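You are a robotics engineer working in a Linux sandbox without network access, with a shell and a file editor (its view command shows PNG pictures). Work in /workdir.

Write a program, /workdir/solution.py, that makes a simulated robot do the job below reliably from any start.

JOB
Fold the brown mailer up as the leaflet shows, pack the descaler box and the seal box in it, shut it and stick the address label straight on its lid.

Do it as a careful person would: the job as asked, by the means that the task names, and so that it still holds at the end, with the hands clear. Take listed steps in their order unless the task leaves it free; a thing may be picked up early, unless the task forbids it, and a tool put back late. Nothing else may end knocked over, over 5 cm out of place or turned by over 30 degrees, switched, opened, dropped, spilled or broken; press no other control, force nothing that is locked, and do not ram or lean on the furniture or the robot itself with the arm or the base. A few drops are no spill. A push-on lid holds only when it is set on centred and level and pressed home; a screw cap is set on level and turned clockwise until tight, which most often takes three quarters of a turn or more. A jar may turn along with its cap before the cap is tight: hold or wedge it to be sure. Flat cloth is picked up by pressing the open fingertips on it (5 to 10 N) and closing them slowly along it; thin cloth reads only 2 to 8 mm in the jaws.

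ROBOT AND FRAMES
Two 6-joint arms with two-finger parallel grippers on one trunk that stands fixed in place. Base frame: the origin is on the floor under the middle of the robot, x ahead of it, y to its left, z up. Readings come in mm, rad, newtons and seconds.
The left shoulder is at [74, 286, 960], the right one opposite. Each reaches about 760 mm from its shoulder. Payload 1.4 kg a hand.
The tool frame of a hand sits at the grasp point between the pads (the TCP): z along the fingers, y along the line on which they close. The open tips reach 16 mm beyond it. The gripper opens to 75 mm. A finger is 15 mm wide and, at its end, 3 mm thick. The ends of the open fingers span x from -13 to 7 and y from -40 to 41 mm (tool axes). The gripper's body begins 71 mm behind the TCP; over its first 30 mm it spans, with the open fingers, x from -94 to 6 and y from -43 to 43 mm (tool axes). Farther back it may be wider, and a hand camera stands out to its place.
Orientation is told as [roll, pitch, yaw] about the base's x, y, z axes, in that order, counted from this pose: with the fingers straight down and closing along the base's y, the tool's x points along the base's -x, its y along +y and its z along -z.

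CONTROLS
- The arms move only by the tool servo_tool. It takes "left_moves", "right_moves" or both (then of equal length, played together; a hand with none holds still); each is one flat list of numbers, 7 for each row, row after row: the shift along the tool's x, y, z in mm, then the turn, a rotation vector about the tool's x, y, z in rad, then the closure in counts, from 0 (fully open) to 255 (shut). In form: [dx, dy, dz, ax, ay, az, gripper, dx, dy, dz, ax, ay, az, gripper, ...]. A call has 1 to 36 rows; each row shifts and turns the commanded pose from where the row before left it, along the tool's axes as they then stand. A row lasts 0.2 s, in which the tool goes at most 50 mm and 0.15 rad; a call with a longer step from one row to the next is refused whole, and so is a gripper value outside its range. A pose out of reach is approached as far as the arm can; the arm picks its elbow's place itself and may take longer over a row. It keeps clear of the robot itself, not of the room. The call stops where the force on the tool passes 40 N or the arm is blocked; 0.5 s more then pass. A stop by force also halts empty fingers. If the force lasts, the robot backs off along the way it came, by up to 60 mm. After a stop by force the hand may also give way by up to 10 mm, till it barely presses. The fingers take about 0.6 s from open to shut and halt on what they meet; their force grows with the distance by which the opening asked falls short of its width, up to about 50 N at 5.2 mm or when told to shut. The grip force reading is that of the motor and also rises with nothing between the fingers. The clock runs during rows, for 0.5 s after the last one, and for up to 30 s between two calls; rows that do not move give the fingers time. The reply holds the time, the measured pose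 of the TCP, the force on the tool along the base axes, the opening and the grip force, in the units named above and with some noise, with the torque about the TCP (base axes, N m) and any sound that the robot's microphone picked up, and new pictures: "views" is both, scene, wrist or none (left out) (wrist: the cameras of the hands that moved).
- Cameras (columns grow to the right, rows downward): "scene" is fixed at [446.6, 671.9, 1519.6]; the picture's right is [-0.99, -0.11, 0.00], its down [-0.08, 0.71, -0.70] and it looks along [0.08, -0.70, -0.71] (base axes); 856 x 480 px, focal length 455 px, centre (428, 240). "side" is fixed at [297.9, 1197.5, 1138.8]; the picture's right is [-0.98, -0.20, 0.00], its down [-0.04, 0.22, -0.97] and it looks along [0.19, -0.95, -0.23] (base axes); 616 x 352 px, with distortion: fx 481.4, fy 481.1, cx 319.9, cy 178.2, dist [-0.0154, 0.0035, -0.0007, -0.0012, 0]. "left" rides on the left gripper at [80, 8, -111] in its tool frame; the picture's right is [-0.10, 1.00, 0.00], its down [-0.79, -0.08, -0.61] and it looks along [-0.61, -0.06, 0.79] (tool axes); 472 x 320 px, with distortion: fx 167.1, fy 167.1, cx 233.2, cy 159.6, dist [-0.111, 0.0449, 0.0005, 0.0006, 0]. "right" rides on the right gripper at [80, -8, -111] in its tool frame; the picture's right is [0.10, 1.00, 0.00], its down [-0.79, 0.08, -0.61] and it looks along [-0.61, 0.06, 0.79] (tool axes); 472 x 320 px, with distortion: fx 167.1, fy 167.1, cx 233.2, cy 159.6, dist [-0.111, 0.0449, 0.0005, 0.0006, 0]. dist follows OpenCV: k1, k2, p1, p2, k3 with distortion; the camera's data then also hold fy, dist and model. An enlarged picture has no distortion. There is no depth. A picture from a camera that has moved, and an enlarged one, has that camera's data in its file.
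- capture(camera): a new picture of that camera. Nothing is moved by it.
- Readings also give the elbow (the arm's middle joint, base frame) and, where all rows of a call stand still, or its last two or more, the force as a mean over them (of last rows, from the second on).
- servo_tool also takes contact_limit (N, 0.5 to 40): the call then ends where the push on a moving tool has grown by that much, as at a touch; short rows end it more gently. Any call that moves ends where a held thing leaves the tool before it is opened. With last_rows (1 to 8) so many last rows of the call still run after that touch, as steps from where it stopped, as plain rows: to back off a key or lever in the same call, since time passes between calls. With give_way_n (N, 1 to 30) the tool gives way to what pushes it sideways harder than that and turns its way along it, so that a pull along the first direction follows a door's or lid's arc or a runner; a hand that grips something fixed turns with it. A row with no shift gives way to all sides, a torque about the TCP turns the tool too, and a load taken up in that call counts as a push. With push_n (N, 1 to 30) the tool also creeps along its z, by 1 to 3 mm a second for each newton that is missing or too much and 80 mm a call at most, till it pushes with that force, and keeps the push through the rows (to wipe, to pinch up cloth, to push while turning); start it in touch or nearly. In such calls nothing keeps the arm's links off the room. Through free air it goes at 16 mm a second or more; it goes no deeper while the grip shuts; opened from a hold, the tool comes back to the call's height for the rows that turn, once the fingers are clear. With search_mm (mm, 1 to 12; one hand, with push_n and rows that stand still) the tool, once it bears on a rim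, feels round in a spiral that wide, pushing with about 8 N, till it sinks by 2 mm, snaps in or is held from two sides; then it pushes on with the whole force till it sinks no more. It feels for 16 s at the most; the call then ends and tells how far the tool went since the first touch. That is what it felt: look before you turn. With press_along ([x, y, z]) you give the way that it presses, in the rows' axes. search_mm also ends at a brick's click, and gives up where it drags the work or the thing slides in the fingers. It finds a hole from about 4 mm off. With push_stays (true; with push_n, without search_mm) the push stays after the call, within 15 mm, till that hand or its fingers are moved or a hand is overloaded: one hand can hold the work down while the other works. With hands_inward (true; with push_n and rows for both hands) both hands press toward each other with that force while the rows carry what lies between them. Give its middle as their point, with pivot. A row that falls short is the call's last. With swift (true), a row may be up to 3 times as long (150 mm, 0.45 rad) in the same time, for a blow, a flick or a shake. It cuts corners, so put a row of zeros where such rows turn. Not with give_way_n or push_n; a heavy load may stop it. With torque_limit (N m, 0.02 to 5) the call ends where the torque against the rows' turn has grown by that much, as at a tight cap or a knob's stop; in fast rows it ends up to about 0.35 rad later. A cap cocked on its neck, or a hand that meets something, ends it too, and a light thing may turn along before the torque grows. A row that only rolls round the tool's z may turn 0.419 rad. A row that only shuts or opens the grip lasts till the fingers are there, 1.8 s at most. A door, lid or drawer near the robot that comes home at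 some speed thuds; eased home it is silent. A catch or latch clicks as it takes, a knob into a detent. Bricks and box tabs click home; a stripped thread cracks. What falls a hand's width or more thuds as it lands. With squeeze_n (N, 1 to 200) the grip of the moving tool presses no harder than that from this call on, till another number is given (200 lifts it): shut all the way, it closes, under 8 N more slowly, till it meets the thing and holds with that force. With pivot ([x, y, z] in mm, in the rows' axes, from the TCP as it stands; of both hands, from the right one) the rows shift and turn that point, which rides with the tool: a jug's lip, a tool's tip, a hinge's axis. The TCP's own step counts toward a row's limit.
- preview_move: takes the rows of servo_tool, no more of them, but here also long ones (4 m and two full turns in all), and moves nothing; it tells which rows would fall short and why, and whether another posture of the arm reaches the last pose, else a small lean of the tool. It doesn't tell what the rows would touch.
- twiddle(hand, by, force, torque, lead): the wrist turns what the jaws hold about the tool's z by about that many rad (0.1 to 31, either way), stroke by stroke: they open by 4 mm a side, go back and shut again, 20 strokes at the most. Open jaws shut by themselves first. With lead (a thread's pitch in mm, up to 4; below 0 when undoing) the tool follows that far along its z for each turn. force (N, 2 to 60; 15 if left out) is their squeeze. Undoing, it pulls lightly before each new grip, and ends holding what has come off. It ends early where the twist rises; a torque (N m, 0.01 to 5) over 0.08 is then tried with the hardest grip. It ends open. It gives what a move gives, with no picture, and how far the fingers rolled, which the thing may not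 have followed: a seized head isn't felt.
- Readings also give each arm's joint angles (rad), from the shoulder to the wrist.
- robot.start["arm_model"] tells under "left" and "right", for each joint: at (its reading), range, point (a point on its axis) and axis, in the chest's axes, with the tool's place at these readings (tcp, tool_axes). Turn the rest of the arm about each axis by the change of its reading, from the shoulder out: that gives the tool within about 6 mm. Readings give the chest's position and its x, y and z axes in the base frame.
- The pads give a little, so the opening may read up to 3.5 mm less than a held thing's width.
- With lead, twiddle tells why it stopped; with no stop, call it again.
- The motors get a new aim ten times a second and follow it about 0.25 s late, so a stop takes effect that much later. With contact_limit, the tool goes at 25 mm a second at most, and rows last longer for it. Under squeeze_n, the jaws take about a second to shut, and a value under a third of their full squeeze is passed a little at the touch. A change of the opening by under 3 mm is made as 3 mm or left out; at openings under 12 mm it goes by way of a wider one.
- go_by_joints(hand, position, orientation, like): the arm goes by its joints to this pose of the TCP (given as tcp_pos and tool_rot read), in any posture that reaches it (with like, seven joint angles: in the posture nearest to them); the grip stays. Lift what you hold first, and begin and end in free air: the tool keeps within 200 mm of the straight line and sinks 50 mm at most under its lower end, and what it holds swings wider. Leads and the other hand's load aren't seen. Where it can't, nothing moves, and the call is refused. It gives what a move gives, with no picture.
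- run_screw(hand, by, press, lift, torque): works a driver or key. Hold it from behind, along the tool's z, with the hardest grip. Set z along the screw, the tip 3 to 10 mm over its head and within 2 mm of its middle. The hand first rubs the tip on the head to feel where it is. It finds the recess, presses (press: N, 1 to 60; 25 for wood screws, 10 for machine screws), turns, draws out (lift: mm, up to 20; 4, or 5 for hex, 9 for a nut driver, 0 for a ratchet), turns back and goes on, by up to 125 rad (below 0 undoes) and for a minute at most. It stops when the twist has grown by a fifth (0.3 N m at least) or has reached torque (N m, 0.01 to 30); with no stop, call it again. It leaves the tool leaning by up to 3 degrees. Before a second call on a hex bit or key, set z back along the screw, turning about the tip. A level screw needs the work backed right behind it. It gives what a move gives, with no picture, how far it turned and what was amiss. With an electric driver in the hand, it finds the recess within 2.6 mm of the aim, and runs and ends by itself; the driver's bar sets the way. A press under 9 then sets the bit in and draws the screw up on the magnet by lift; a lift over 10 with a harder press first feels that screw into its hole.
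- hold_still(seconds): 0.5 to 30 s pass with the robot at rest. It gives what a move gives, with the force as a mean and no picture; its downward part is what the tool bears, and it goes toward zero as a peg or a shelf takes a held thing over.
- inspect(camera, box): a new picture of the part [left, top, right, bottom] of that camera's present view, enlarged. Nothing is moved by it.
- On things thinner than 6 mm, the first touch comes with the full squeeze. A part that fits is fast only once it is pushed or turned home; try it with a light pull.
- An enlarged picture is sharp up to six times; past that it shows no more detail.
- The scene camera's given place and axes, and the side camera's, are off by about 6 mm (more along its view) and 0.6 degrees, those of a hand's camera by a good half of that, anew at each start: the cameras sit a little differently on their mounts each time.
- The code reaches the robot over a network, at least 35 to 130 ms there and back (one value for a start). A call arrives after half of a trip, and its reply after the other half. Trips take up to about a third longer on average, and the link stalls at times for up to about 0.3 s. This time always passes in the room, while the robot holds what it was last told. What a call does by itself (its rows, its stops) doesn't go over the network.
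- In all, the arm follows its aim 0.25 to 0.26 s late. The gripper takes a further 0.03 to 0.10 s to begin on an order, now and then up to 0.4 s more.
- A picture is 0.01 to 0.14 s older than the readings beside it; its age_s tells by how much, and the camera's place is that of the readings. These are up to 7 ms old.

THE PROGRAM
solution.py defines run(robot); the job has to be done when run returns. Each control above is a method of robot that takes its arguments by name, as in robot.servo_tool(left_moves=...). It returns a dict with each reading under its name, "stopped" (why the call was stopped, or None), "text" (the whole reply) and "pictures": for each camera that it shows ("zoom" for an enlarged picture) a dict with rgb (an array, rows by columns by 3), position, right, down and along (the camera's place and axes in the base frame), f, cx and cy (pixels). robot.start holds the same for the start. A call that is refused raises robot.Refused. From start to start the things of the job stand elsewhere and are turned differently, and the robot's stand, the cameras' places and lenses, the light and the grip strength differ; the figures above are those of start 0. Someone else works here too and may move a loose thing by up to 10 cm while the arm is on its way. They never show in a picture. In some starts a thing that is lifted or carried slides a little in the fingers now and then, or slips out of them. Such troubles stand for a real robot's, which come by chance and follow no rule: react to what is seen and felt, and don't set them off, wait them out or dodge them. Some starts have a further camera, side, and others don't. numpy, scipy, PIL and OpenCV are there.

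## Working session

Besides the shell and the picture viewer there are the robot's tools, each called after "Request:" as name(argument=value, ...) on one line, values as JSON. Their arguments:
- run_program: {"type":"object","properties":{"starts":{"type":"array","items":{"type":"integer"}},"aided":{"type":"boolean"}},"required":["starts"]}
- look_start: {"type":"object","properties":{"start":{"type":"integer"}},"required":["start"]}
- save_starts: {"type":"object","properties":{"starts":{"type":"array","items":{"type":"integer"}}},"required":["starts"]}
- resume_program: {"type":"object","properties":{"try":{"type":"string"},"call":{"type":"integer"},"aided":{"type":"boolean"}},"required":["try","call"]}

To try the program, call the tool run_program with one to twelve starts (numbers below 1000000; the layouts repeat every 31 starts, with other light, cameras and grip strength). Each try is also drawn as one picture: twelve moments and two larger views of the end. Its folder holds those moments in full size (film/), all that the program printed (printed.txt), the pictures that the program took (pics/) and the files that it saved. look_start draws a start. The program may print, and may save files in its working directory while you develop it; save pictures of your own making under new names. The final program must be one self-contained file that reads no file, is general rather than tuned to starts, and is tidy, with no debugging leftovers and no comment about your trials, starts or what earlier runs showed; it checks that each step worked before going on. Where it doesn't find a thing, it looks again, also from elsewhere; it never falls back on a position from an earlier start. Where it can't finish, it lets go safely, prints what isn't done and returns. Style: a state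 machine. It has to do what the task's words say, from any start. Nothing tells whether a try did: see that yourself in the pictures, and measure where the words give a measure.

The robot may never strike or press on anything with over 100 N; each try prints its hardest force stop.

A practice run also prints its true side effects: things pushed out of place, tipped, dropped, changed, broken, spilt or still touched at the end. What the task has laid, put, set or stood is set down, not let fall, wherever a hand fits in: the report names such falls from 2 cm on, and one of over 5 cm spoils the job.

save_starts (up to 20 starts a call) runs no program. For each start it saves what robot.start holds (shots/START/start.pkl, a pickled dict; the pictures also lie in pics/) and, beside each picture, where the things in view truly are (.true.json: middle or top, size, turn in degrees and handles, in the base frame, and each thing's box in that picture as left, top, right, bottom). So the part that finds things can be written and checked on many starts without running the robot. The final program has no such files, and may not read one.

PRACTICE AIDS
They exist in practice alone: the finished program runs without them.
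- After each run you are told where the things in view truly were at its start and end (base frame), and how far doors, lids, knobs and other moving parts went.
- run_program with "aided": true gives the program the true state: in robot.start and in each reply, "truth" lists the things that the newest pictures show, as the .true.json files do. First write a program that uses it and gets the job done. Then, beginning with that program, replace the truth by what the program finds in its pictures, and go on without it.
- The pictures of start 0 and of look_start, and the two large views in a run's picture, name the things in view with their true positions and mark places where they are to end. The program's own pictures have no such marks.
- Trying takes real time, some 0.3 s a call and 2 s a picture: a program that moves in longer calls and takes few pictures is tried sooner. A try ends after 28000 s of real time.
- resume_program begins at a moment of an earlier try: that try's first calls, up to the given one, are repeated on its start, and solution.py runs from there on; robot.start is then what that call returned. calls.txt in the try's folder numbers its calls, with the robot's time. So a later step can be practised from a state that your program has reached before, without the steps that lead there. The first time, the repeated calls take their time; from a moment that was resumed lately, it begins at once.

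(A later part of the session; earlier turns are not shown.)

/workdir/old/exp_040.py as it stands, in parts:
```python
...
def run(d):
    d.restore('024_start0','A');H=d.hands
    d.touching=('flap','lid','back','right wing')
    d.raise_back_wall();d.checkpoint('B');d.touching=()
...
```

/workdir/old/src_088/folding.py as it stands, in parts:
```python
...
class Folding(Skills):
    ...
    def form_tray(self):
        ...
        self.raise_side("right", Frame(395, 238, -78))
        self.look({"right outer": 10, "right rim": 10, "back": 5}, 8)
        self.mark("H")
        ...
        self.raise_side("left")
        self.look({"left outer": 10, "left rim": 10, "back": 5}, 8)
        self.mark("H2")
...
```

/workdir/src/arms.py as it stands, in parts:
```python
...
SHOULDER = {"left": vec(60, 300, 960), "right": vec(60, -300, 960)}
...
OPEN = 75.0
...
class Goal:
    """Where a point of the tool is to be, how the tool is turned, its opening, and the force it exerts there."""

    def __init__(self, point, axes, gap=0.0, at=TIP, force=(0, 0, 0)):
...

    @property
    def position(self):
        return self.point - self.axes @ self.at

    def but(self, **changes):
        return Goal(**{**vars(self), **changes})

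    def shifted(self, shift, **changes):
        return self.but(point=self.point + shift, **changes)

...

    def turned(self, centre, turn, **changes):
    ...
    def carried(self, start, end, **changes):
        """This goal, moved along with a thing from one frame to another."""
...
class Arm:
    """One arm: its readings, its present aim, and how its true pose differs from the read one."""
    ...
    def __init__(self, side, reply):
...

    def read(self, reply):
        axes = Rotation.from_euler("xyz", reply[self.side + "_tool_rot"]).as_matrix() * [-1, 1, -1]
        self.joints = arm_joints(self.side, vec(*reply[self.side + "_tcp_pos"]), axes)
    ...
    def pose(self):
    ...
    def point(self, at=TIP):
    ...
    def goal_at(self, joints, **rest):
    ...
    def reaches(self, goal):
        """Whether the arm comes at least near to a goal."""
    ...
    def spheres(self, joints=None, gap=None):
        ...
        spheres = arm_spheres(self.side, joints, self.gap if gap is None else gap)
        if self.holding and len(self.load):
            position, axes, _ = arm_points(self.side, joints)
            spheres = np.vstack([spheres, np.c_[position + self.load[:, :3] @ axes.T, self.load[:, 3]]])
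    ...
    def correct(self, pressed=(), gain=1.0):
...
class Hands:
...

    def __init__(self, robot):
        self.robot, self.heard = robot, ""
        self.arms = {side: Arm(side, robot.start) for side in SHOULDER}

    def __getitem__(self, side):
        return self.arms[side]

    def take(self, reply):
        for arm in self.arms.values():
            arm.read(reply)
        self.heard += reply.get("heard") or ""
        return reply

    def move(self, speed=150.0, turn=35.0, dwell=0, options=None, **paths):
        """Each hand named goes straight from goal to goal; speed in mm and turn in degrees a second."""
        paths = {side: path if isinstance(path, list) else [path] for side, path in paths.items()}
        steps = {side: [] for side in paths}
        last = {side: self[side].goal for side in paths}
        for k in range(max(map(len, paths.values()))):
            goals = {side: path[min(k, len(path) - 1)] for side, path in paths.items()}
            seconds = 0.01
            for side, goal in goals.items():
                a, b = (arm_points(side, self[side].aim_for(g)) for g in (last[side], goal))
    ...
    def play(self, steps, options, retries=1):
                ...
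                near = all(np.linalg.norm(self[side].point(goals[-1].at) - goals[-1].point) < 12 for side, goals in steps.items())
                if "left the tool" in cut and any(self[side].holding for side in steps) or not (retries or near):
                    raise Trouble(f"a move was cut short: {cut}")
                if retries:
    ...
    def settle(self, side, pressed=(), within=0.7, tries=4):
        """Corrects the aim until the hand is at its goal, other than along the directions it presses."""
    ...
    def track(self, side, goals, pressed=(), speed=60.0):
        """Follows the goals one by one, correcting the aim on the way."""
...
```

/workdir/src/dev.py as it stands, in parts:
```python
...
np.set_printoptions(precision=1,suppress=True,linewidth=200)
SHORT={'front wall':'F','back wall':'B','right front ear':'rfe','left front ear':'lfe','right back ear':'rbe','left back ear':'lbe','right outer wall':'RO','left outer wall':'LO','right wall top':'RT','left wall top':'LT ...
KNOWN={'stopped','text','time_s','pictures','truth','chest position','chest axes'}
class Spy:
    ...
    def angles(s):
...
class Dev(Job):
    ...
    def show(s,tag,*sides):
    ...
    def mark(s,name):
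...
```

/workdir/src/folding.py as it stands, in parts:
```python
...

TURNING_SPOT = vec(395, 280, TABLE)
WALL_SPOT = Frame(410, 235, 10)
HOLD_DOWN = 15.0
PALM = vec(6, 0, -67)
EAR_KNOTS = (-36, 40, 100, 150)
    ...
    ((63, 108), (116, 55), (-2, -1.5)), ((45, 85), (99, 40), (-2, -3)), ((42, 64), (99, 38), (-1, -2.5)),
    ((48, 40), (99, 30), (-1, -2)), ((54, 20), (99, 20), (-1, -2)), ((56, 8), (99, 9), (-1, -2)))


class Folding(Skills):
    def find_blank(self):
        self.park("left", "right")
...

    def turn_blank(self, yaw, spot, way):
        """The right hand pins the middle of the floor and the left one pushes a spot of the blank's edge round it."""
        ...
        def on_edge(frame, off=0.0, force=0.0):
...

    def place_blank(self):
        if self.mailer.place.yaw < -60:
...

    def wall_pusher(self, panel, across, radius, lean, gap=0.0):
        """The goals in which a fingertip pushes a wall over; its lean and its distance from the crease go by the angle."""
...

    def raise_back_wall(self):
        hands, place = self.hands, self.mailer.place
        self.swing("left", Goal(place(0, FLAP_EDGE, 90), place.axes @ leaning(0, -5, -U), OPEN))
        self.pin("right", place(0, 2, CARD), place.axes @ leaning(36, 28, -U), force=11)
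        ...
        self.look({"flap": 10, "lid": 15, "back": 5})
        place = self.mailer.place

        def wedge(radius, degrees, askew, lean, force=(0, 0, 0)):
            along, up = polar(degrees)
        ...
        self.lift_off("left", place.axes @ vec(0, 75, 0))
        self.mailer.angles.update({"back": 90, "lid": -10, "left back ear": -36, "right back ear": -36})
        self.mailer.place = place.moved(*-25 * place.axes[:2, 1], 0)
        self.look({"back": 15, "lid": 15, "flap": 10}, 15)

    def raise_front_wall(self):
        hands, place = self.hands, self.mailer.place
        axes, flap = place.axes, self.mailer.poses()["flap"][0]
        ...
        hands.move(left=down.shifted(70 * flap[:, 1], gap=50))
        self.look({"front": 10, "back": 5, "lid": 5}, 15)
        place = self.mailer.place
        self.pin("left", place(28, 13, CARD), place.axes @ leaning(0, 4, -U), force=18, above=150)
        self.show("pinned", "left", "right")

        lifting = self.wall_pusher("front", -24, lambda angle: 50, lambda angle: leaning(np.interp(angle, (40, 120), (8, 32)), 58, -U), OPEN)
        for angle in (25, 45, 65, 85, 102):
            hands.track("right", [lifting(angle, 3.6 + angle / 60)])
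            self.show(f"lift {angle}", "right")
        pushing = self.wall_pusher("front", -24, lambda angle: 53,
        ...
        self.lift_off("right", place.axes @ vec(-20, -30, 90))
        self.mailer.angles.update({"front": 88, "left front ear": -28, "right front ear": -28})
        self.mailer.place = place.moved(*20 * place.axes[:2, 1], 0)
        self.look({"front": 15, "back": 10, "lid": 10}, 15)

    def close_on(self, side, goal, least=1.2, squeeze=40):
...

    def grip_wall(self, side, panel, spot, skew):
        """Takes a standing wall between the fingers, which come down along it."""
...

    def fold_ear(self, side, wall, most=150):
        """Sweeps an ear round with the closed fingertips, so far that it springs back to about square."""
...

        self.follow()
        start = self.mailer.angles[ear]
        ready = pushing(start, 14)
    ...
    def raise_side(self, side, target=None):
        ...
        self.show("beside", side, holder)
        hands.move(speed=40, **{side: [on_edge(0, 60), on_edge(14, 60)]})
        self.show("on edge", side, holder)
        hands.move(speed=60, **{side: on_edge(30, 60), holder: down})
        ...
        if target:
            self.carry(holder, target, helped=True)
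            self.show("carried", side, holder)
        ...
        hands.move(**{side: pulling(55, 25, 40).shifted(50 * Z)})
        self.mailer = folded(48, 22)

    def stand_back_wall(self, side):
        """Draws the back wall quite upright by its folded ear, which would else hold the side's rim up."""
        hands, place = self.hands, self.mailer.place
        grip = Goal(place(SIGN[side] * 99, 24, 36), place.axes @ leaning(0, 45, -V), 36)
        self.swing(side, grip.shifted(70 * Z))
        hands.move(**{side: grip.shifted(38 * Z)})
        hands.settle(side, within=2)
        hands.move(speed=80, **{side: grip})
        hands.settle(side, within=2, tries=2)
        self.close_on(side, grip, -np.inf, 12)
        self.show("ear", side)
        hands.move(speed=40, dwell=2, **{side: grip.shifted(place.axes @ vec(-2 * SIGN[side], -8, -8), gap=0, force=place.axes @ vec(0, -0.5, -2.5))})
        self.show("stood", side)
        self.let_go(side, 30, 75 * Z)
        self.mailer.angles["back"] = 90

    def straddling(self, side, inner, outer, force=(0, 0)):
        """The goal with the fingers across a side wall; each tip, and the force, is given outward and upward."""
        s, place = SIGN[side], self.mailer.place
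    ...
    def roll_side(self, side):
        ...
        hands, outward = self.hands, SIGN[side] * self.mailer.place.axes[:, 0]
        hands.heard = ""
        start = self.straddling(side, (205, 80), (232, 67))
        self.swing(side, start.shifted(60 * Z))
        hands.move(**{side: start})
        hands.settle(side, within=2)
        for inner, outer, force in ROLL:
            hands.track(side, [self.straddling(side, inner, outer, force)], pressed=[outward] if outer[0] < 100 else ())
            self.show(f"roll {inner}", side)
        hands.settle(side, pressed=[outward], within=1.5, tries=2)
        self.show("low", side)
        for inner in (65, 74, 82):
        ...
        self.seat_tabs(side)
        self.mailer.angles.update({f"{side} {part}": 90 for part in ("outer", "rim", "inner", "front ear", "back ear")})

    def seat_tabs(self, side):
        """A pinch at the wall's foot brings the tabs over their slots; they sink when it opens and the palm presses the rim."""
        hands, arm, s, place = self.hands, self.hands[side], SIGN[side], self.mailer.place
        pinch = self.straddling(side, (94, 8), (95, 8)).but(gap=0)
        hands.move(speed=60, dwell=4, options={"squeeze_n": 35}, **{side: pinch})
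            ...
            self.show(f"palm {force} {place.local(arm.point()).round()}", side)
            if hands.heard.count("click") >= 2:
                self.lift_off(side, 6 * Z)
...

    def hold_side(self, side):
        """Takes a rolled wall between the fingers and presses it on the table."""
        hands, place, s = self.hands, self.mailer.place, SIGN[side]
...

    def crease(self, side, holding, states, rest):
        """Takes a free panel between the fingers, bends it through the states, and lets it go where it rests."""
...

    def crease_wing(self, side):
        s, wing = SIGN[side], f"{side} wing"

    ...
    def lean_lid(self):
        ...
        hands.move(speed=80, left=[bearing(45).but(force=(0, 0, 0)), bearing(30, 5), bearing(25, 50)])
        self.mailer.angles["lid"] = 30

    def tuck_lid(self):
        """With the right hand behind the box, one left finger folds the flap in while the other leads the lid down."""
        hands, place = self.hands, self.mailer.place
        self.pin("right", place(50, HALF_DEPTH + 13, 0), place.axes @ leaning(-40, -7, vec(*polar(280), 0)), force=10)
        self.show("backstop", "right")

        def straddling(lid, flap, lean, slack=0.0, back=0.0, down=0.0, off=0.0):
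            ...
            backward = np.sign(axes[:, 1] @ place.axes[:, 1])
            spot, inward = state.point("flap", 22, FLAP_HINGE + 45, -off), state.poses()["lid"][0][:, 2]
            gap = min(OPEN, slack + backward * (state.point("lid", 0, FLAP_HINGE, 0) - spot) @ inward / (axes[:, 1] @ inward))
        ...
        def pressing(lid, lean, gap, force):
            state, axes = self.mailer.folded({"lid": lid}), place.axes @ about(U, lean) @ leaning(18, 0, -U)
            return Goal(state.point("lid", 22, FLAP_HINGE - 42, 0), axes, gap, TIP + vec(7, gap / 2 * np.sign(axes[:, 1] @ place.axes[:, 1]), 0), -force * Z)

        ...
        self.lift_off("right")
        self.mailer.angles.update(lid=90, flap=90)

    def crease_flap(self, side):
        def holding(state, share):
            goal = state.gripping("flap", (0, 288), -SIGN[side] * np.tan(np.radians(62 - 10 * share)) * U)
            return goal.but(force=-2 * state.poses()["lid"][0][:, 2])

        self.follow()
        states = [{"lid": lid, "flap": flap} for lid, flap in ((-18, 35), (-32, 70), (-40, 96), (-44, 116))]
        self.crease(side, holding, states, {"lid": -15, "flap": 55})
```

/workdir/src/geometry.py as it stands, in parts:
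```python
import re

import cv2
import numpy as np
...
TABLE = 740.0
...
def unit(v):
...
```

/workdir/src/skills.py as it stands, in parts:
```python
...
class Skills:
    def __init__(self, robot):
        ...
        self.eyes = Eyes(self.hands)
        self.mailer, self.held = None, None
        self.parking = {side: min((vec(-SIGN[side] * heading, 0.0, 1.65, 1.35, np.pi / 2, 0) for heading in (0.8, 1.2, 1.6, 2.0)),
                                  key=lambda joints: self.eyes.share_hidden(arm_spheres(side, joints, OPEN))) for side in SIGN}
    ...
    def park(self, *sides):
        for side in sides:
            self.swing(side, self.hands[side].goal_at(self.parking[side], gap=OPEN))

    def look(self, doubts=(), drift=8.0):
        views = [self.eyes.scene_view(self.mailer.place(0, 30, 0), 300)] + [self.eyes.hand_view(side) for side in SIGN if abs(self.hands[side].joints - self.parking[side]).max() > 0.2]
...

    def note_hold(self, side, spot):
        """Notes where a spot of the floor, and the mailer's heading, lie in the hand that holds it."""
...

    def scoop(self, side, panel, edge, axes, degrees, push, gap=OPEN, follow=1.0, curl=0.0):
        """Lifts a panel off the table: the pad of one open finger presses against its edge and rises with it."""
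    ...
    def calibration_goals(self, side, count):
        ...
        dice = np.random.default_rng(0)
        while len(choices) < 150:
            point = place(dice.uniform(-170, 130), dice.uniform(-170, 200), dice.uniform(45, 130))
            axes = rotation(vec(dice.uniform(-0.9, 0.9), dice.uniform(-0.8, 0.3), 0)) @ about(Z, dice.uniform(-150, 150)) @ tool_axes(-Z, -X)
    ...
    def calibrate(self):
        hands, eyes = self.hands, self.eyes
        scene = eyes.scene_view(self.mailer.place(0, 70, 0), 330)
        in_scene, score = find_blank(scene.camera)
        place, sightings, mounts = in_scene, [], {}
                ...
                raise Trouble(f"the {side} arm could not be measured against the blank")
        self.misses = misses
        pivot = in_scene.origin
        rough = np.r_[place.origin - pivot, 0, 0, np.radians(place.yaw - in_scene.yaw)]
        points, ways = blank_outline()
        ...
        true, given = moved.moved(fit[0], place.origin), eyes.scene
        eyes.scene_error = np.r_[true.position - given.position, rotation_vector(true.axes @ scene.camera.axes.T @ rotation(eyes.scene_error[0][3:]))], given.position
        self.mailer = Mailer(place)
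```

```bash
cd /workdir && cp -r src old/src_091 && cat > src/job.py <<'E'
from packing import *

# ---------------------------------------------------------------- the state machine

MOST_VISITS, MOST_TROUBLES = 10, 4


class Job(Packing):
    """Each state looks at how things stand, does its step if that is still to do, and names the state that follows.
    After trouble the hands let go, the mailer is looked over, and the same state is entered anew."""

    def work(self):
        state, troubled, visits, troubles = self.fetching, False, Counter(), Counter()
        while state and visits[state] < MOST_VISITS and troubles[state] < MOST_TROUBLES:
            visits[state] += 1
            try:
                if troubled:
                    self.recover()
                self.mark(state.__name__)
                state, troubled = state(), False
            except (Trouble, ValueError, self.hands.robot.Refused) as trouble:
                print(f"Trouble in {state.__name__.replace('_', ' ')}: {trouble}")
                self.note_trouble()
                troubles[state] += 1
                troubled = True
        if state:
            print(f"Not done: {state.__name__.replace('_', ' ')}, and the steps after it")
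        self.leave()

    def recover(self):
        self.clear_hands()
        if not self.at_work:
            self.find_blank()
        for share in (1, 0.3) * bool(self.calibrated):
            self.look(dict.fromkeys(self.at_work, 40 * share), 30 * share, least=0.25 * (share < 1))
            if share == 1:
                self.lookout("left", self.mailer.place(0, 0, 30), 340)

    def leave(self):
        for step in (self.clear_hands, self.put_back):
            try:
                step()
            except (Trouble, self.hands.robot.Refused) as trouble:
                print(f"Not done: taking the hands clear ({trouble})")

    def fetching(self):
        self.find_blank()
        if self.lies_at(TURNING_SPOT, 30):
            return self.calibrating
        self.slide_blank(TURNING_SPOT)
        return self.fetching

    def calibrating(self):
        if not self.lies_at(TURNING_SPOT, 45):
            return self.fetching
        self.calibrate()
        return self.placing

    def placing(self):
        self.at_work, yaw = (), self.mailer.place.yaw
        if abs(yaw - WALL_SPOT.yaw) < 9:
            if self.lies_at(WALL_SPOT, 35):
                return self.raising_back
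            self.park("right")
            self.slide_blank(WALL_SPOT)
        elif not self.lies_at(TURNING_SPOT, 60):
            self.park("right")
            self.slide_blank(TURNING_SPOT)
        elif yaw < -60:
            self.turn_blank(-48, vec(-205, 57, 0), -V)
        else:
            s = np.sign(WALL_SPOT.yaw - yaw)
            self.turn_blank(WALL_SPOT.yaw, vec(s * 83, 265, 0), -s * U)
        self.look(drift=20)
        return self.placing

    def raising_back(self):
        self.at_work, angles = ("back", "lid", "flap"), self.mailer.angles
        if angles["back"] > 80:
            return self.raising_front
        if not self.lies_at(WALL_SPOT, 45):
            self.slide_blank(WALL_SPOT)
            self.look(drift=20)
        self.raise_back_wall()
        return self.raising_back

    def raising_front(self):
        self.at_work = "front", "back", "lid"
        if self.mailer.angles["front"] > 68:
            self.park("right")
            return self.folding_right_ears
        self.wedge_front_wall()
        self.raise_front_wall()
        return self.raising_front

    def folding_right_ears(self):
        self.at_work = "front", "back", "right back ear", "right front ear"
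        self.hold_front(-62, 0.43)
        self.carry(Frame(385, 285, -86))
        self.fold_ears("right")
        return self.raising_right_side

    def raising_right_side(self):
        self.at_work = "right outer", "right rim", "right inner"
        if self.mailer.angles["right outer"] > 32:
            return self.rolling_right_side
        self.hold_front(-62, 0.43)
        self.carry(Frame(400, 335, -86))
        if not self.ears_are_in("right"):
            return self.folding_right_ears
        self.raise_side("right", ROLLING_SPOT)
        return self.raising_right_side

    def rolling_right_side(self):
        self.hold_front(-62, 0.43)
        self.carry(ROLLING_SPOT)
        self.roll_side("right")
        return self.folding_left_ears

    def folding_left_ears(self):
        self.at_work = "lid", "left back ear", "left front ear"
        self.hold_side("right")
        self.carry(LEFT_SIDE_SPOT)
        self.fold_ears("left")
        return self.raising_left_side

    def raising_left_side(self):
        self.at_work = "left outer", "left rim", "left inner"
        if self.mailer.angles["left outer"] > 32:
            return self.rolling_left_side
        self.hold_side("right")
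        self.carry(LEFT_SIDE_SPOT)
        if not self.ears_are_in("left"):
            return self.folding_left_ears
        self.raise_side("left")
        return self.raising_left_side

    def rolling_left_side(self):
        self.hold_side("right")
        self.carry(LEFT_SIDE_SPOT)
        self.roll_side("left")
        return self.placing_for_packing

    def placing_for_packing(self):
        self.at_work = ("lid",)
        self.hold_side("left")
        self.park("right")
        self.carry(Frame(430, 172, -55), 2)
        self.clear_hands()
        self.look({"lid": 8})
        return self.surveying

    def surveying(self):
        self.find_label()
        self.find_carton(SEALS)
        return self.packing_descaler

    def packing_descaler(self):
        return self.packing_seals if self.pack(DESCALER, -31) else self.packing_descaler

    def packing_seals(self):
        return self.placing_for_wings if self.pack(SEALS, 33) else self.packing_seals

    def placing_for_wings(self):
        self.park("right")
        self.look({"lid": 8})
        self.hold_side("left")
        self.carry(Frame(415, 225, -56), 2)
        return self.folding_left_wing

    def folding_left_wing(self):
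        self.at_work = "lid", "left wing"
        if self.mailer.angles["left wing"] > 72:
            return self.folding_right_wing
        self.hold_side("right")
        self.carry(self.mailer.place, 10)
        self.fold_wing("left")
        return self.folding_left_wing

    def folding_right_wing(self):
        self.at_work = "lid", "right wing"
        if self.mailer.angles["right wing"] > 72:
            return self.folding_flap
        self.hold_front(-48, 1.15)
        self.park("right")
        self.carry(Frame(402, 165, -88))
        self.fold_wing("right")
        return self.folding_right_wing

    def folding_flap(self):
        self.at_work = "lid", "flap"
        if self.mailer.angles["flap"] > 40:
            return self.placing_for_lid
        self.hold_front(-48, 1.15)
        self.carry(Frame(385, 160, -90))
        self.crease_flap("right")
        return self.folding_flap

    def placing_for_lid(self):
        self.park("right")
        self.hold_front(-48, 1.15)
        self.carry(Frame(380, 202, -84), 2)
        self.release()
        self.look({"lid": 10, "flap": 15})
        return self.shutting

    def shutting(self):
        if self.mailer.angles["lid"] > 82:
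            return self.peeling_label
        if self.mailer.angles["lid"] < 20:
            self.lean_lid()
        else:
            self.tuck_lid()
        return self.shutting

    def peeling_label(self):
        self.at_work = ("lid",)
        self.find_label()
        self.park("left", "right")
        self.peel()
        return self.sticking_label

    def sticking_label(self):
        if self.label_is_on_feeder():
            return self.peeling_label
        if self.hands[self.label_plan[0]].loaded:
            self.stick()
        return self.pressing_label

    def pressing_label(self):
        self.dab(self.label_on_lid())
        self.label_on_lid()
        self.park("left", "right")
        self.look({"lid": 15})
        if self.mailer.angles["lid"] < 80:
            print("Not done: the lid has come open again")


def run(robot):
    Job(robot).work()
E
python3 - <<'E'
import re
def sub(p,*pairs):
    s=open(p).read()
    for a,b in pairs:
        assert s.count(a)==1,(p,s.count(a),a)
        s=s.replace(a,b)
    open(p,'w').write(s)
def between(p,a,b,new):
    s=open(p).read();i=s.index(a);j=s.index(b,i) if b else len(s);open(p,'w').write(s[:i]+new+s[j:])
sub('src/geometry.py',("import re\n","import re\nfrom collections import Counter\n"))
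sub('src/arms.py',
 ('''    def read(self, reply):
        axes = Rot''','''    @property
    def loaded(self):
        return self.holding and len(self.load) > 0

    def unload(self):
        self.holding, self.load = False, Arm.load

    def read(self, reply):
        axes = Rot'''),
 ("        if self.holding and len(self.load):\n","        if self.loaded:\n"),
 ('''                if "left the tool" in cut and any(self[side].holding for side in steps) or not (retries or near):
                    raise''','''                lost = [side for side in steps if "left the tool" in cut and side in cut.split(":")[0] and self[side].holding]
                for side in lost:
                    self[side].unload()
                if lost or not (retries or near):
                    raise'''))
sub('src/skills.py',
 ("        self.mailer, self.held = None, None\n","        self.mailer, self.held, self.at_work, self.calibrated = None, None, (), False\n"),
 ('''            self.swing(side, self.hands[side].goal_at(self.parking[side], gap=OPEN))
''','''            if not self.parked(side):
                self.swing(side, self.hands[side].goal_at(self.parking[side], gap=0 if self.hands[side].loaded else OPEN))

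    def parked(self, side):
        return abs(self.hands[side].joints - self.parking[side]).max() < 0.2
'''))
between('src/skills.py','    def look(self','    def note_hold','''    def look(self, doubts=(), drift=8.0, least=0.2):
        """Measures where the mailer lies, and the creases in doubt, with every camera that may see it."""
        views = [self.eyes.scene_view(self.mailer.place(0, 30, 0), 300)] + [self.eyes.hand_view(side) for side in SIGN if not self.parked(side)]
        mailer, share, sure = fit_thing(views, self.mailer, dict(doubts), drift)
        self.note_look(views, mailer, share, sure)
        if share < least:
            raise Trouble("the mailer does not look as it should")
        self.mailer = mailer
        if self.held:
            self.note_hold(*self.held[:2])

    def lies_at(self, spot, within):
        return np.linalg.norm(self.mailer.place.origin - spot.origin) < within

''')
between('src/skills.py','    def scoop','    def scoop','''    def let_go(self, side, gap=36, way=None):
        """Takes the strain off an arm, opens its fingers and draws it back: the way given, or else up and away."""
        arm = self.hands[side]
        free = Goal(*arm.pose(), arm.goal.gap, np.zeros(3))
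        ways = [78 * unit(Z - free.axes[:, 2]), -70 * free.axes[:, 2], 60 * unit(SHOULDER[side] + 300 * Z - free.point), 0 * Z]
        way = next(way for way in ways if arm.reaches(free.shifted(way)) or way is ways[-1]) if way is None else way
        arm.trim, arm.holding = np.zeros(6), arm.loaded
        self.hands.move(speed=80, **{side: free})
        self.hands.move(dwell=2, **{side: free.but(gap=gap)})
        self.hands.move(**{side: free.shifted(way, gap=gap)})

    def release(self):
        """The hand that holds the mailer lets it go."""
        held, self.held = self.held, None
        if held:
            self.let_go(held[0])

    def clear_hands(self):
        """Both hands let go of the mailer and go to rest; what one carries, it keeps."""
        for side, arm in self.hands.arms.items():
            if not self.parked(side) and not (self.held and self.held[0] == side):
                self.let_go(side, 0 if arm.loaded else min(OPEN, arm.gap + 24))
        self.release()
        self.park("left", "right")

''')
sub('src/skills.py',
 ("        while len(choices) < 150:\n            point","        for _ in range(100000):\n            if len(choices) == 150:\n                break\n            point"),
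 ('''        hands, eyes = self.hands, self.eyes
        scene = ''','''        """Measures the arms' and the cameras' errors against the flat blank."""
        hands, eyes = self.hands, self.eyes
        eyes.scene_error = np.zeros(6), eyes.scene.position
        for side in SIGN:
            hands[side].errors = np.zeros_like(hands[side].errors)
        scene = '''),
 ("in_scene, score = find_blank(scene.camera)","in_scene, _ = find_blank(scene.camera)"),
 ("        self.misses = misses\n        pivot = in_scene.origin\n",'''        pivot, (after, _) = in_scene.origin, find_blank(eyes.scene_view(in_scene(0, 70, 0), 330).camera)
        if np.linalg.norm(after.origin - pivot) > 6 or abs(after.yaw - in_scene.yaw) > 2:
            raise Trouble("the mailer was moved while the arms were measured")
'''),
 ("given.position\n        self.mailer = Mailer(place)","given.position\n        self.mailer, self.calibrated = Mailer(place), True"))
p='src/folding.py'
sub(p,("TURNING_SPOT = vec(395, 280, TABLE)\nWALL_SPOT = Frame(410, 235, 10)\n","TURNING_SPOT, WALL_SPOT = Frame(395, 280, 0), Frame(410, 235, 10)\nROLLING_SPOT, LEFT_SIDE_SPOT = Frame(388, 250, -78), Frame(410, 225, -84)\n"),
 ("((56, 8), (99, 9), (-1, -2)))\n","((56, 8), (99, 9), (-1, -2)))\nROLL_ANEW = (((125, 98), (162, 36), (0, 0)), ((100, 102), (135, 42), (-1, 0)), ((65, 100), (108, 42), (-2, -1))) + ROLL[4:]\n"))
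between(p,'    def find_blank','    def turn_blank','''    def __init__(self, robot):
        super().__init__(robot)
        self.clicks_before = {}

    def find_blank(self):
        """Looks for the flat mailer with the scene camera, and failing that with a hand's."""
        self.park("left", "right")
        for side, spot in ((None, None), ("left", (430, 200)), ("right", (430, 0)), ("left", (400, 350))):
            view = self.lookout(side, vec(*spot, TABLE), 400) if side else self.eyes.scene_view()
            place, score = find_blank(view.camera)
            self.park("left", "right")
            if score > 0.45:
                self.mailer = Mailer(place)
                return
        raise Trouble("the flat mailer was not found")

    def slide_blank(self, target):
        self.pin("left", self.mailer.place(0, 0, CARD), tool_axes(-Z, -X), force=6)
        self.drag("left", target.origin)
        self.lift_off("left")

''')
between(p,'    def place_blank','    def wall_pusher','')
between(p,'        self.swing("left", Goal(place(0, FLAP_EDGE, 90)','        place = self.mailer.place\n\n        def wedge','''        self.swing("left", Goal(place(0, FLAP_EDGE + 30, 110), place.axes @ leaning(0, -5, -U), OPEN))
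        self.pin("right", place(0, 2, CARD), place.axes @ leaning(33, 28, -U), force=9)
        hands.move(right=hands["right"].goal.but(force=place.axes @ vec(0, 1.5, -11)))
        if self.mailer.point("flap", 0, FLAP_EDGE)[2] < TABLE + 25:
            self.scoop("left", "back", (0, FLAP_EDGE), place.axes @ leaning(0, -5, -U), 44, 4.5, curl=0.04)
            self.mailer.angles.update(lid=12)
            self.look({"flap": 10, "lid": 15, "back": 5})
        if self.mailer.point("flap", 0, FLAP_EDGE)[2] < TABLE + 9:
            raise Trouble("the lid was not lifted off the table")
''')
sub(p,("    def raise_back_wall(self):\n",'''    def raise_back_wall(self):
        """Lifts the lid's edge, slips a finger under it up to the back wall, and presses that wall over toward the floor."""
'''),
 ("    def raise_front_wall(self):\n",'''    def wedge_front_wall(self):
        """The left hand tips the mailer by its lid, so that a right finger gets under the front wall."""
'''),
 ('''        self.look({"front": 10, "back": 5, "lid": 5}, 15)
        place = self.mailer.place
''','''        self.look({"front": 10, "back": 5, "lid": 5}, 15)

    def raise_front_wall(self):
        """With the floor pinned, the right finger lifts the front wall; both hands then press it over."""
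        hands, place = self.hands, self.mailer.place
'''),
 ('''lambda angle: 50, lambda angle: leaning(np.interp(angle, (40, 120), (8, 32)), 58, -U), OPEN)
        for angle in (25, 45, 65, 85, 102):
            hands.track("right", [lifting(angle, 3.6 + angle / 60)])
''','''lambda angle: np.interp(angle, (45, 85), (55, 51)),
                                   lambda angle: leaning(np.interp(angle, (40, 120), (0, 32)), 58, -U), OPEN)
        for angle in (25, 42, 58, 72, 87, 102):
            hands.move(speed=60, right=lifting(angle, 3.4 + angle / 60))
            hands["right"].correct([Z] if angle < 70 else (), gain=0.6)
'''),
 ('''        self.look({"front": 15, "back": 10, "lid": 10}, 15)
''','''        self.look({"front": 25, "back": 10, "lid": 10}, 15)
        self.lift_off("left", 30 * Z)
'''),
 ('''"lid": 15, "flap": 10}, 15)''','''"lid": 15, "flap": 10}, 20)'''),
 ('self.look({"back": 15, "lid": 15','self.look({"back": 20, "lid": 15'))
between(p,'    def grip_wall','    def fold_ear','''    def take_over(self, side, grip, way, least, spot):
        """A hand comes down along a wall and closes on it; the hand that held the mailer till then lets go."""
        self.swing(side, grip.shifted(1.6 * way))
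        self.hands.move(speed=100, **{side: grip.shifted(way)})
        self.hands.settle(side, within=1.5)
        self.hands.move(speed=80, **{side: grip})
        self.hands.settle(side, within=1.5)
        self.close_on(side, grip, least)
        self.release()
        self.note_hold(side, spot)

    def hold_front(self, across, skew):
        """The left hand takes the front wall, unless it holds the mailer already, and sets that wall upright."""
        if self.held and self.held[0] == "left":
            return
        mailer, spot = self.mailer, vec(across, -HALF_DEPTH, 0)
        grip = mailer.gripping("front", (across, -103), skew * U, 36)
        self.take_over("left", grip, -50 * mailer.poses()["front"][0][:, 1], 1.2, spot)
        turn = about(mailer.place.axes[:, 0], mailer.angles["front"] - 90)
        self.hands.move(speed=60, left=grip.turned(mailer.point("front", *spot[:2]), turn, gap=0))
        mailer.angles["front"] = 90
        self.note_hold("left", spot)

    def hold_side(self, side):
        """A hand takes the rolled wall on its side, unless it holds the mailer already."""
        if not (self.held and self.held[0] == side):
            place, spot = self.mailer.place, SIGN[side] * 95 * U
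            self.take_over(side, Goal(place(spot + vec(0, -10, 25)), place.axes @ leaning(0, 36, -V), 34), 55 * Z, 6, spot)

    def carry(self, target, press=HOLD_DOWN, helped=False):
        """The hand that holds the mailer sets it in a place, unless it lies there, and presses it on the table; the other may go along."""
        hands, place, side = self.hands, self.mailer.place, self.held[0]
        goals = {side: hands[side].goal.but(force=(0, 0, 0))}
        if helped:
            goals[OTHER[side]] = hands[OTHER[side]].goal
        shift, turn = target.origin - place.origin, target.yaw - place.yaw
        if self.lies_at(target, 20) and abs(turn) < 5:
            return hands.move(speed=60, **{side: goals[side].but(force=-press * Z)})
        places = [place.moved(*shift[:2] * t, turn * t).raised(5) for t in np.linspace(0, 1, 2 + int(abs(turn) / 15))]
        self.mailer.place = target
        hands.move(speed=100, turn=30, **{hand: [goal.carried(place, there) for there in places] for hand, goal in goals.items()})
        hands.settle(side, within=1.5)
        goals[side] = goals[side].but(force=-press * Z)
        hands.move(speed=40, **{hand: goal.carried(place, target) for hand, goal in goals.items()})
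        self.show("set down", side)

    def fold_ears(self, side):
        self.look({"back": 5, "lid": 5, f"{side} back ear": 8, f"{side} front ear": 8})
        for wall in ("back", "front"):
            if self.mailer.angles[f"{side} {wall} ear"] < EAR_IS_IN:
                self.fold_ear(side, wall)

    def ears_are_in(self, side):
        """An ear that still stands out shows against the table; one that is in hardly shows at all."""
        ears = f"{side} back ear", f"{side} front ear"
        self.look({"back": 8, "lid": 4, **dict.fromkeys(ears, 45)})
        folded = [ear for ear in ears if self.mailer.angles[ear] > EAR_IS_IN]
        self.mailer.angles.update(dict.fromkeys(folded, 83))
        return len(folded) == 2

''')
sub(p,("HOLD_DOWN = 15.0\n","HOLD_DOWN, EAR_IS_IN = 15.0, 25.0\n"),
 ('''        hands.move(speed=40, **{side: [on_edge(0, 60), on_edge(14, 60)]})
''','''        hands.move(speed=40, **{side: on_edge(0, 60, -5)})
        hands[side].correct([Z], gain=0.5)
        hands.move(speed=40, **{side: [on_edge(4, 60, -5), on_edge(14, 60)]})
'''),
 ("            self.carry(holder, target, helped=True)","            self.carry(target, helped=True)"),
 ("        self.mailer = folded(48, 22)\n",'''        self.mailer = folded(45, 20)
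        self.look({f"{side} outer": 20, f"{side} rim": 10, "back": 5})
'''))
between(p,'    def stand_back_wall','    def straddling','''    def stand_back_wall(self, side):
        """Turns the back wall quite upright by its folded ear, which would else hold the side's rim up."""
        hands, place = self.hands, self.mailer.place
        grip = Goal(place(SIGN[side] * 99, 35, 45), place.axes @ leaning(0, 43, -V), 36)
        self.swing(side, grip.shifted(60 * Z))
        hands.move(**{side: grip.shifted(30 * Z)})
        hands.settle(side, within=2)
        hands.move(speed=80, **{side: grip})
        hands.settle(side, within=2, tries=2)
        self.close_on(side, grip, -np.inf, 30)
        self.show("ear", side)
        drawn = grip.turned(place(0, HALF_DEPTH, 0), about(place.axes[:, 0], np.clip(96 - self.mailer.angles["back"], 7, 17)))
        hands.move(speed=40, dwell=2, **{side: drawn.shifted(-3 * SIGN[side] * place.axes[:, 0], gap=0, force=place.axes @ vec(0, -1.5, -1.5))})
        self.show("stood", side)
        self.let_go(side, 30, 70 * Z)
        self.mailer.angles["back"] = 90

''')
sub(p,('''        hands.heard = ""
        start = self.straddling(side, (205, 80), (232, 67))
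''','''        self.clicks_before.setdefault(side, hands.heard.count("click"))
        if self.mailer.angles[f"{side} rim"] + self.mailer.angles[f"{side} inner"] < 60:
            if self.mailer.angles["back"] < 88 or side == "right":
                self.stand_back_wall(side)
            start, path = self.straddling(side, (205, 80), (232, 67)), ROLL
        else:
            start, path = self.straddling(side, (150, 96), (185, 34)), ROLL_ANEW
'''),
 ("        for inner, outer, force in ROLL:\n            hands.track(side, [self.straddling(side, inner, outer, force)], pressed=[outward] if outer[0] < 100 else ())\n",
  "        for inner, outer, force in path:\n            hands.track(side, [self.straddling(side, inner, outer, force)], pressed=[outward] if outer[0] < 100 else ())\n"),
 ("        hands.settle(side, pressed=[outward], within=1.5, tries=2)\n",'''        self.mailer.angles.update({f"{side} outer": 60, f"{side} rim": 55, f"{side} inner": 65})
        hands.settle(side, pressed=[outward], within=1.5, tries=2)
'''),
 ('''"front ear", "back ear")})
''','''"front ear", "back ear")})
        self.look({"lid": 5, f"{side} outer": 20})
        if self.mailer.angles[f"{side} outer"] < 75:
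            raise Trouble(f"the {side} wall has sprung open")
        self.mailer.angles[f"{side} outer"] = 90
'''),
 ('hands.heard.count("click") >= 2:','hands.heard.count("click") >= self.clicks_before[side] + 2:'))
between(p,'    def hold_side(self, side):\n        """Takes a rolled','    def crease(','')
sub(p,("    def crease_wing(self, side):\n",'''    def fold_wing(self, side):
        wing = f"{side} wing"
        self.look({"lid": 8, wing: 5})
        if self.mailer.angles[wing] < 38:
            self.crease_wing(side)
        self.pinch_wing(side)
        self.look({"lid": 8, wing: 20})

    def crease_wing(self, side):
'''),
 ('''        self.mailer.angles["lid"] = 30
''','''        self.mailer.angles["lid"] = 30
        self.park("left")
        self.look({"lid": 15, "flap": 15})
'''),
 ('''        self.pin("right", place(50, HALF_DEPTH + 13, 0), place.axes @ leaning(-40, -7, vec(*polar(280), 0)), force=10)
''','''        stops = [touching(place(70, HALF_DEPTH + 13 + lean / 5, 0), place.axes @ leaning(steep, lean, -V), -Z)
                 for lean in (0, 4, 8, 12, 16) for steep in (-42, -35, -49)]
        stop = max(stops, key=lambda stop: min(8, self.room("right", [stop, stop.shifted(70 * unit(Z - stop.axes[:, 2]))], self.fixtures)))
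        self.pin("right", stop.point, stop.axes, force=9, above=70)
'''),
 ('state.point("flap", 22, FLAP','state.point("flap", 34, FLAP'),('state.point("lid", 22, FLAP','state.point("lid", 34, FLAP'),
 ('''        self.mailer.angles.update(lid=90, flap=90)

    def crease_flap(self, side):
''','''        self.mailer.angles.update(lid=90, flap=90)
        self.park("left", "right")
        self.look({"lid": 25}, 12)
        if self.mailer.angles["lid"] < 82:
            self.mailer.angles["flap"] = 60
            self.look({"lid": 15, "flap": 25})

    def crease_flap(self, side):
'''),
 ('''        self.follow()
        states = [{"lid": lid''','''        self.look({"lid": 8, "flap": 5})
        states = [{"lid": lid'''),
 ('''{"lid": -15, "flap": 55})''','''{"lid": -15, "flap": 55})
        self.look({"lid": 10, "flap": 20})'''),
 ("        self.clicks_before = {}","        self.clicks_before, self.fixtures = {}, []"))
E
grep -n "def find_blank" -A28 src/cameras.py | head -60; grep -n "def match_shape" -A26 src/cameras.py
```

```text
149:def find_blank(camera):
150-    """Where the flat blank lies, and how well its shape matches (about 1 at best)."""
151-    score, place = match_shape(camera, camera.card(), [corners for *_, corners in PANELS.values()], 20, TABLE,
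152-                               ((100, -300), (800, 700)), 5.0, range(-180, 180, 3))
153-    points, ways = blank_outline()
154-    for reach in (5, 3, 2):
155-        pixels, normals = camera.normals(place(points), ways @ place.axes.T)
156-        edges, fall = find_edges(camera.warmth(), pixels, normals, reach)
157-        clear = camera.shows(pixels) & (fall > 0.3 * np.percentile(fall, 75))
158-        place = place.moved(*least_squares(lambda x: ((camera.project(place.moved(*x)(points)) - edges) * normals).sum(1)[clear],
159-                                           np.zeros(3), loss="soft_l1").x)
160-    return place, score
161-
162-
163-# ---------------------------------------------------------------- calibration against the flat blank
164-
165-CAMERA_PLACE = {"left": vec(80.3, 7.8, -111.6), "right": vec(80.3, -7.8, -110.5)}
166-CAMERA_AXES = {side: np.array([[0.0973 * s, 0.9953, 0], [-0.7871, 0.0769 * s, -0.6121], [-0.6092, 0.0596 * s, 0.7908]]).T
167-               for side, s in SIGN.items()}
168-FINGER_INSIDE = [(3, 37.5, 14.5), (-4, 37.5, 15.1), (-13, 37.5, 7.1), (-22, 37.5, -5.2), (-33, 37.5, -23.2), (-44, 37.5, -39.6)]
169-FINGER_OUTSIDE = [(7, 54.0, -38), (7, 48.4, -25), (7, 43.4, -12), (7, 41.9, -3), (7, 40.5, 5), (7, 38.8, 13)]
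170-ERROR_SPREAD = vec(0.025, 0.015, 0.015, 0.04, 0.04, 0.04, 10, 2, 3, 0.008, 0.008, 0.6, 0.6, 0.8, 0.004, 0.004, 0.004)
171-
172-
173-def in_hand(camera, side, mount):
174-    """A hand's camera in the axes of its tool."""
175-    return camera.placed(CAMERA_PLACE[side], CAMERA_AXES[side]).moved(mount, TIP)
176-
177-
125:def match_shape(camera, votes, shape, surround, height, region, step, yaws):
126-    """How well and where, on a level, polygons best cover the votes for them while their surround covers those against.
127-    The surround is a polygon, or a ring of that width; the region is the least and the greatest x and y."""
128-    half = int((np.linalg.norm(np.vstack(shape), axis=1).max() + np.linalg.norm(np.atleast_2d(surround), axis=1).max()) / step)
129-    (near, right), (far, left) = np.array(region) + vec(-1, 1)[:, None] * half * step
130-    level = on_table(camera, votes, left, far, (int((far - near) / step), int((left - right) / step)), step, height)
131-
132-    def drawn(polygons, yaw):
133-        canvas = np.zeros((2 * half + 1,) * 2, np.float32)
134-        for corners in polygons:
135-            cv2.fillPoly(canvas, [np.int32(np.round(half - (np.array(corners) @ about(Z, yaw)[:2, :2].T)[:, ::-1] / step))], 1)
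136-        return canvas
137-
138-    best = (-1, None)
139-    for yaw in yaws:
140-        inside = drawn(shape, yaw)
141-        around = drawn([surround], yaw) if np.ndim(surround) else cv2.dilate(inside, np.ones((2 * int(surround / step) + 1,) * 2))
142-        around *= 1 - inside
143-        _, score, _, (column, row) = cv2.minMaxLoc(cv2.matchTemplate(level, inside / inside.sum() - around / around.sum(), cv2.TM_CCORR))
144-        if score > best[0]:
145-            best = score, Frame(far - (row + half) * step, left - (column + half) * step, yaw, height)
146-    return best
147-
148-
149-def find_blank(camera):
150-    """Where the flat blank lies, and how well its shape matches (about 1 at best)."""
151-    score, place = match_shape(camera, camera.card(), [corners for *_, corners in PANELS.values()], 20, TABLE,
```

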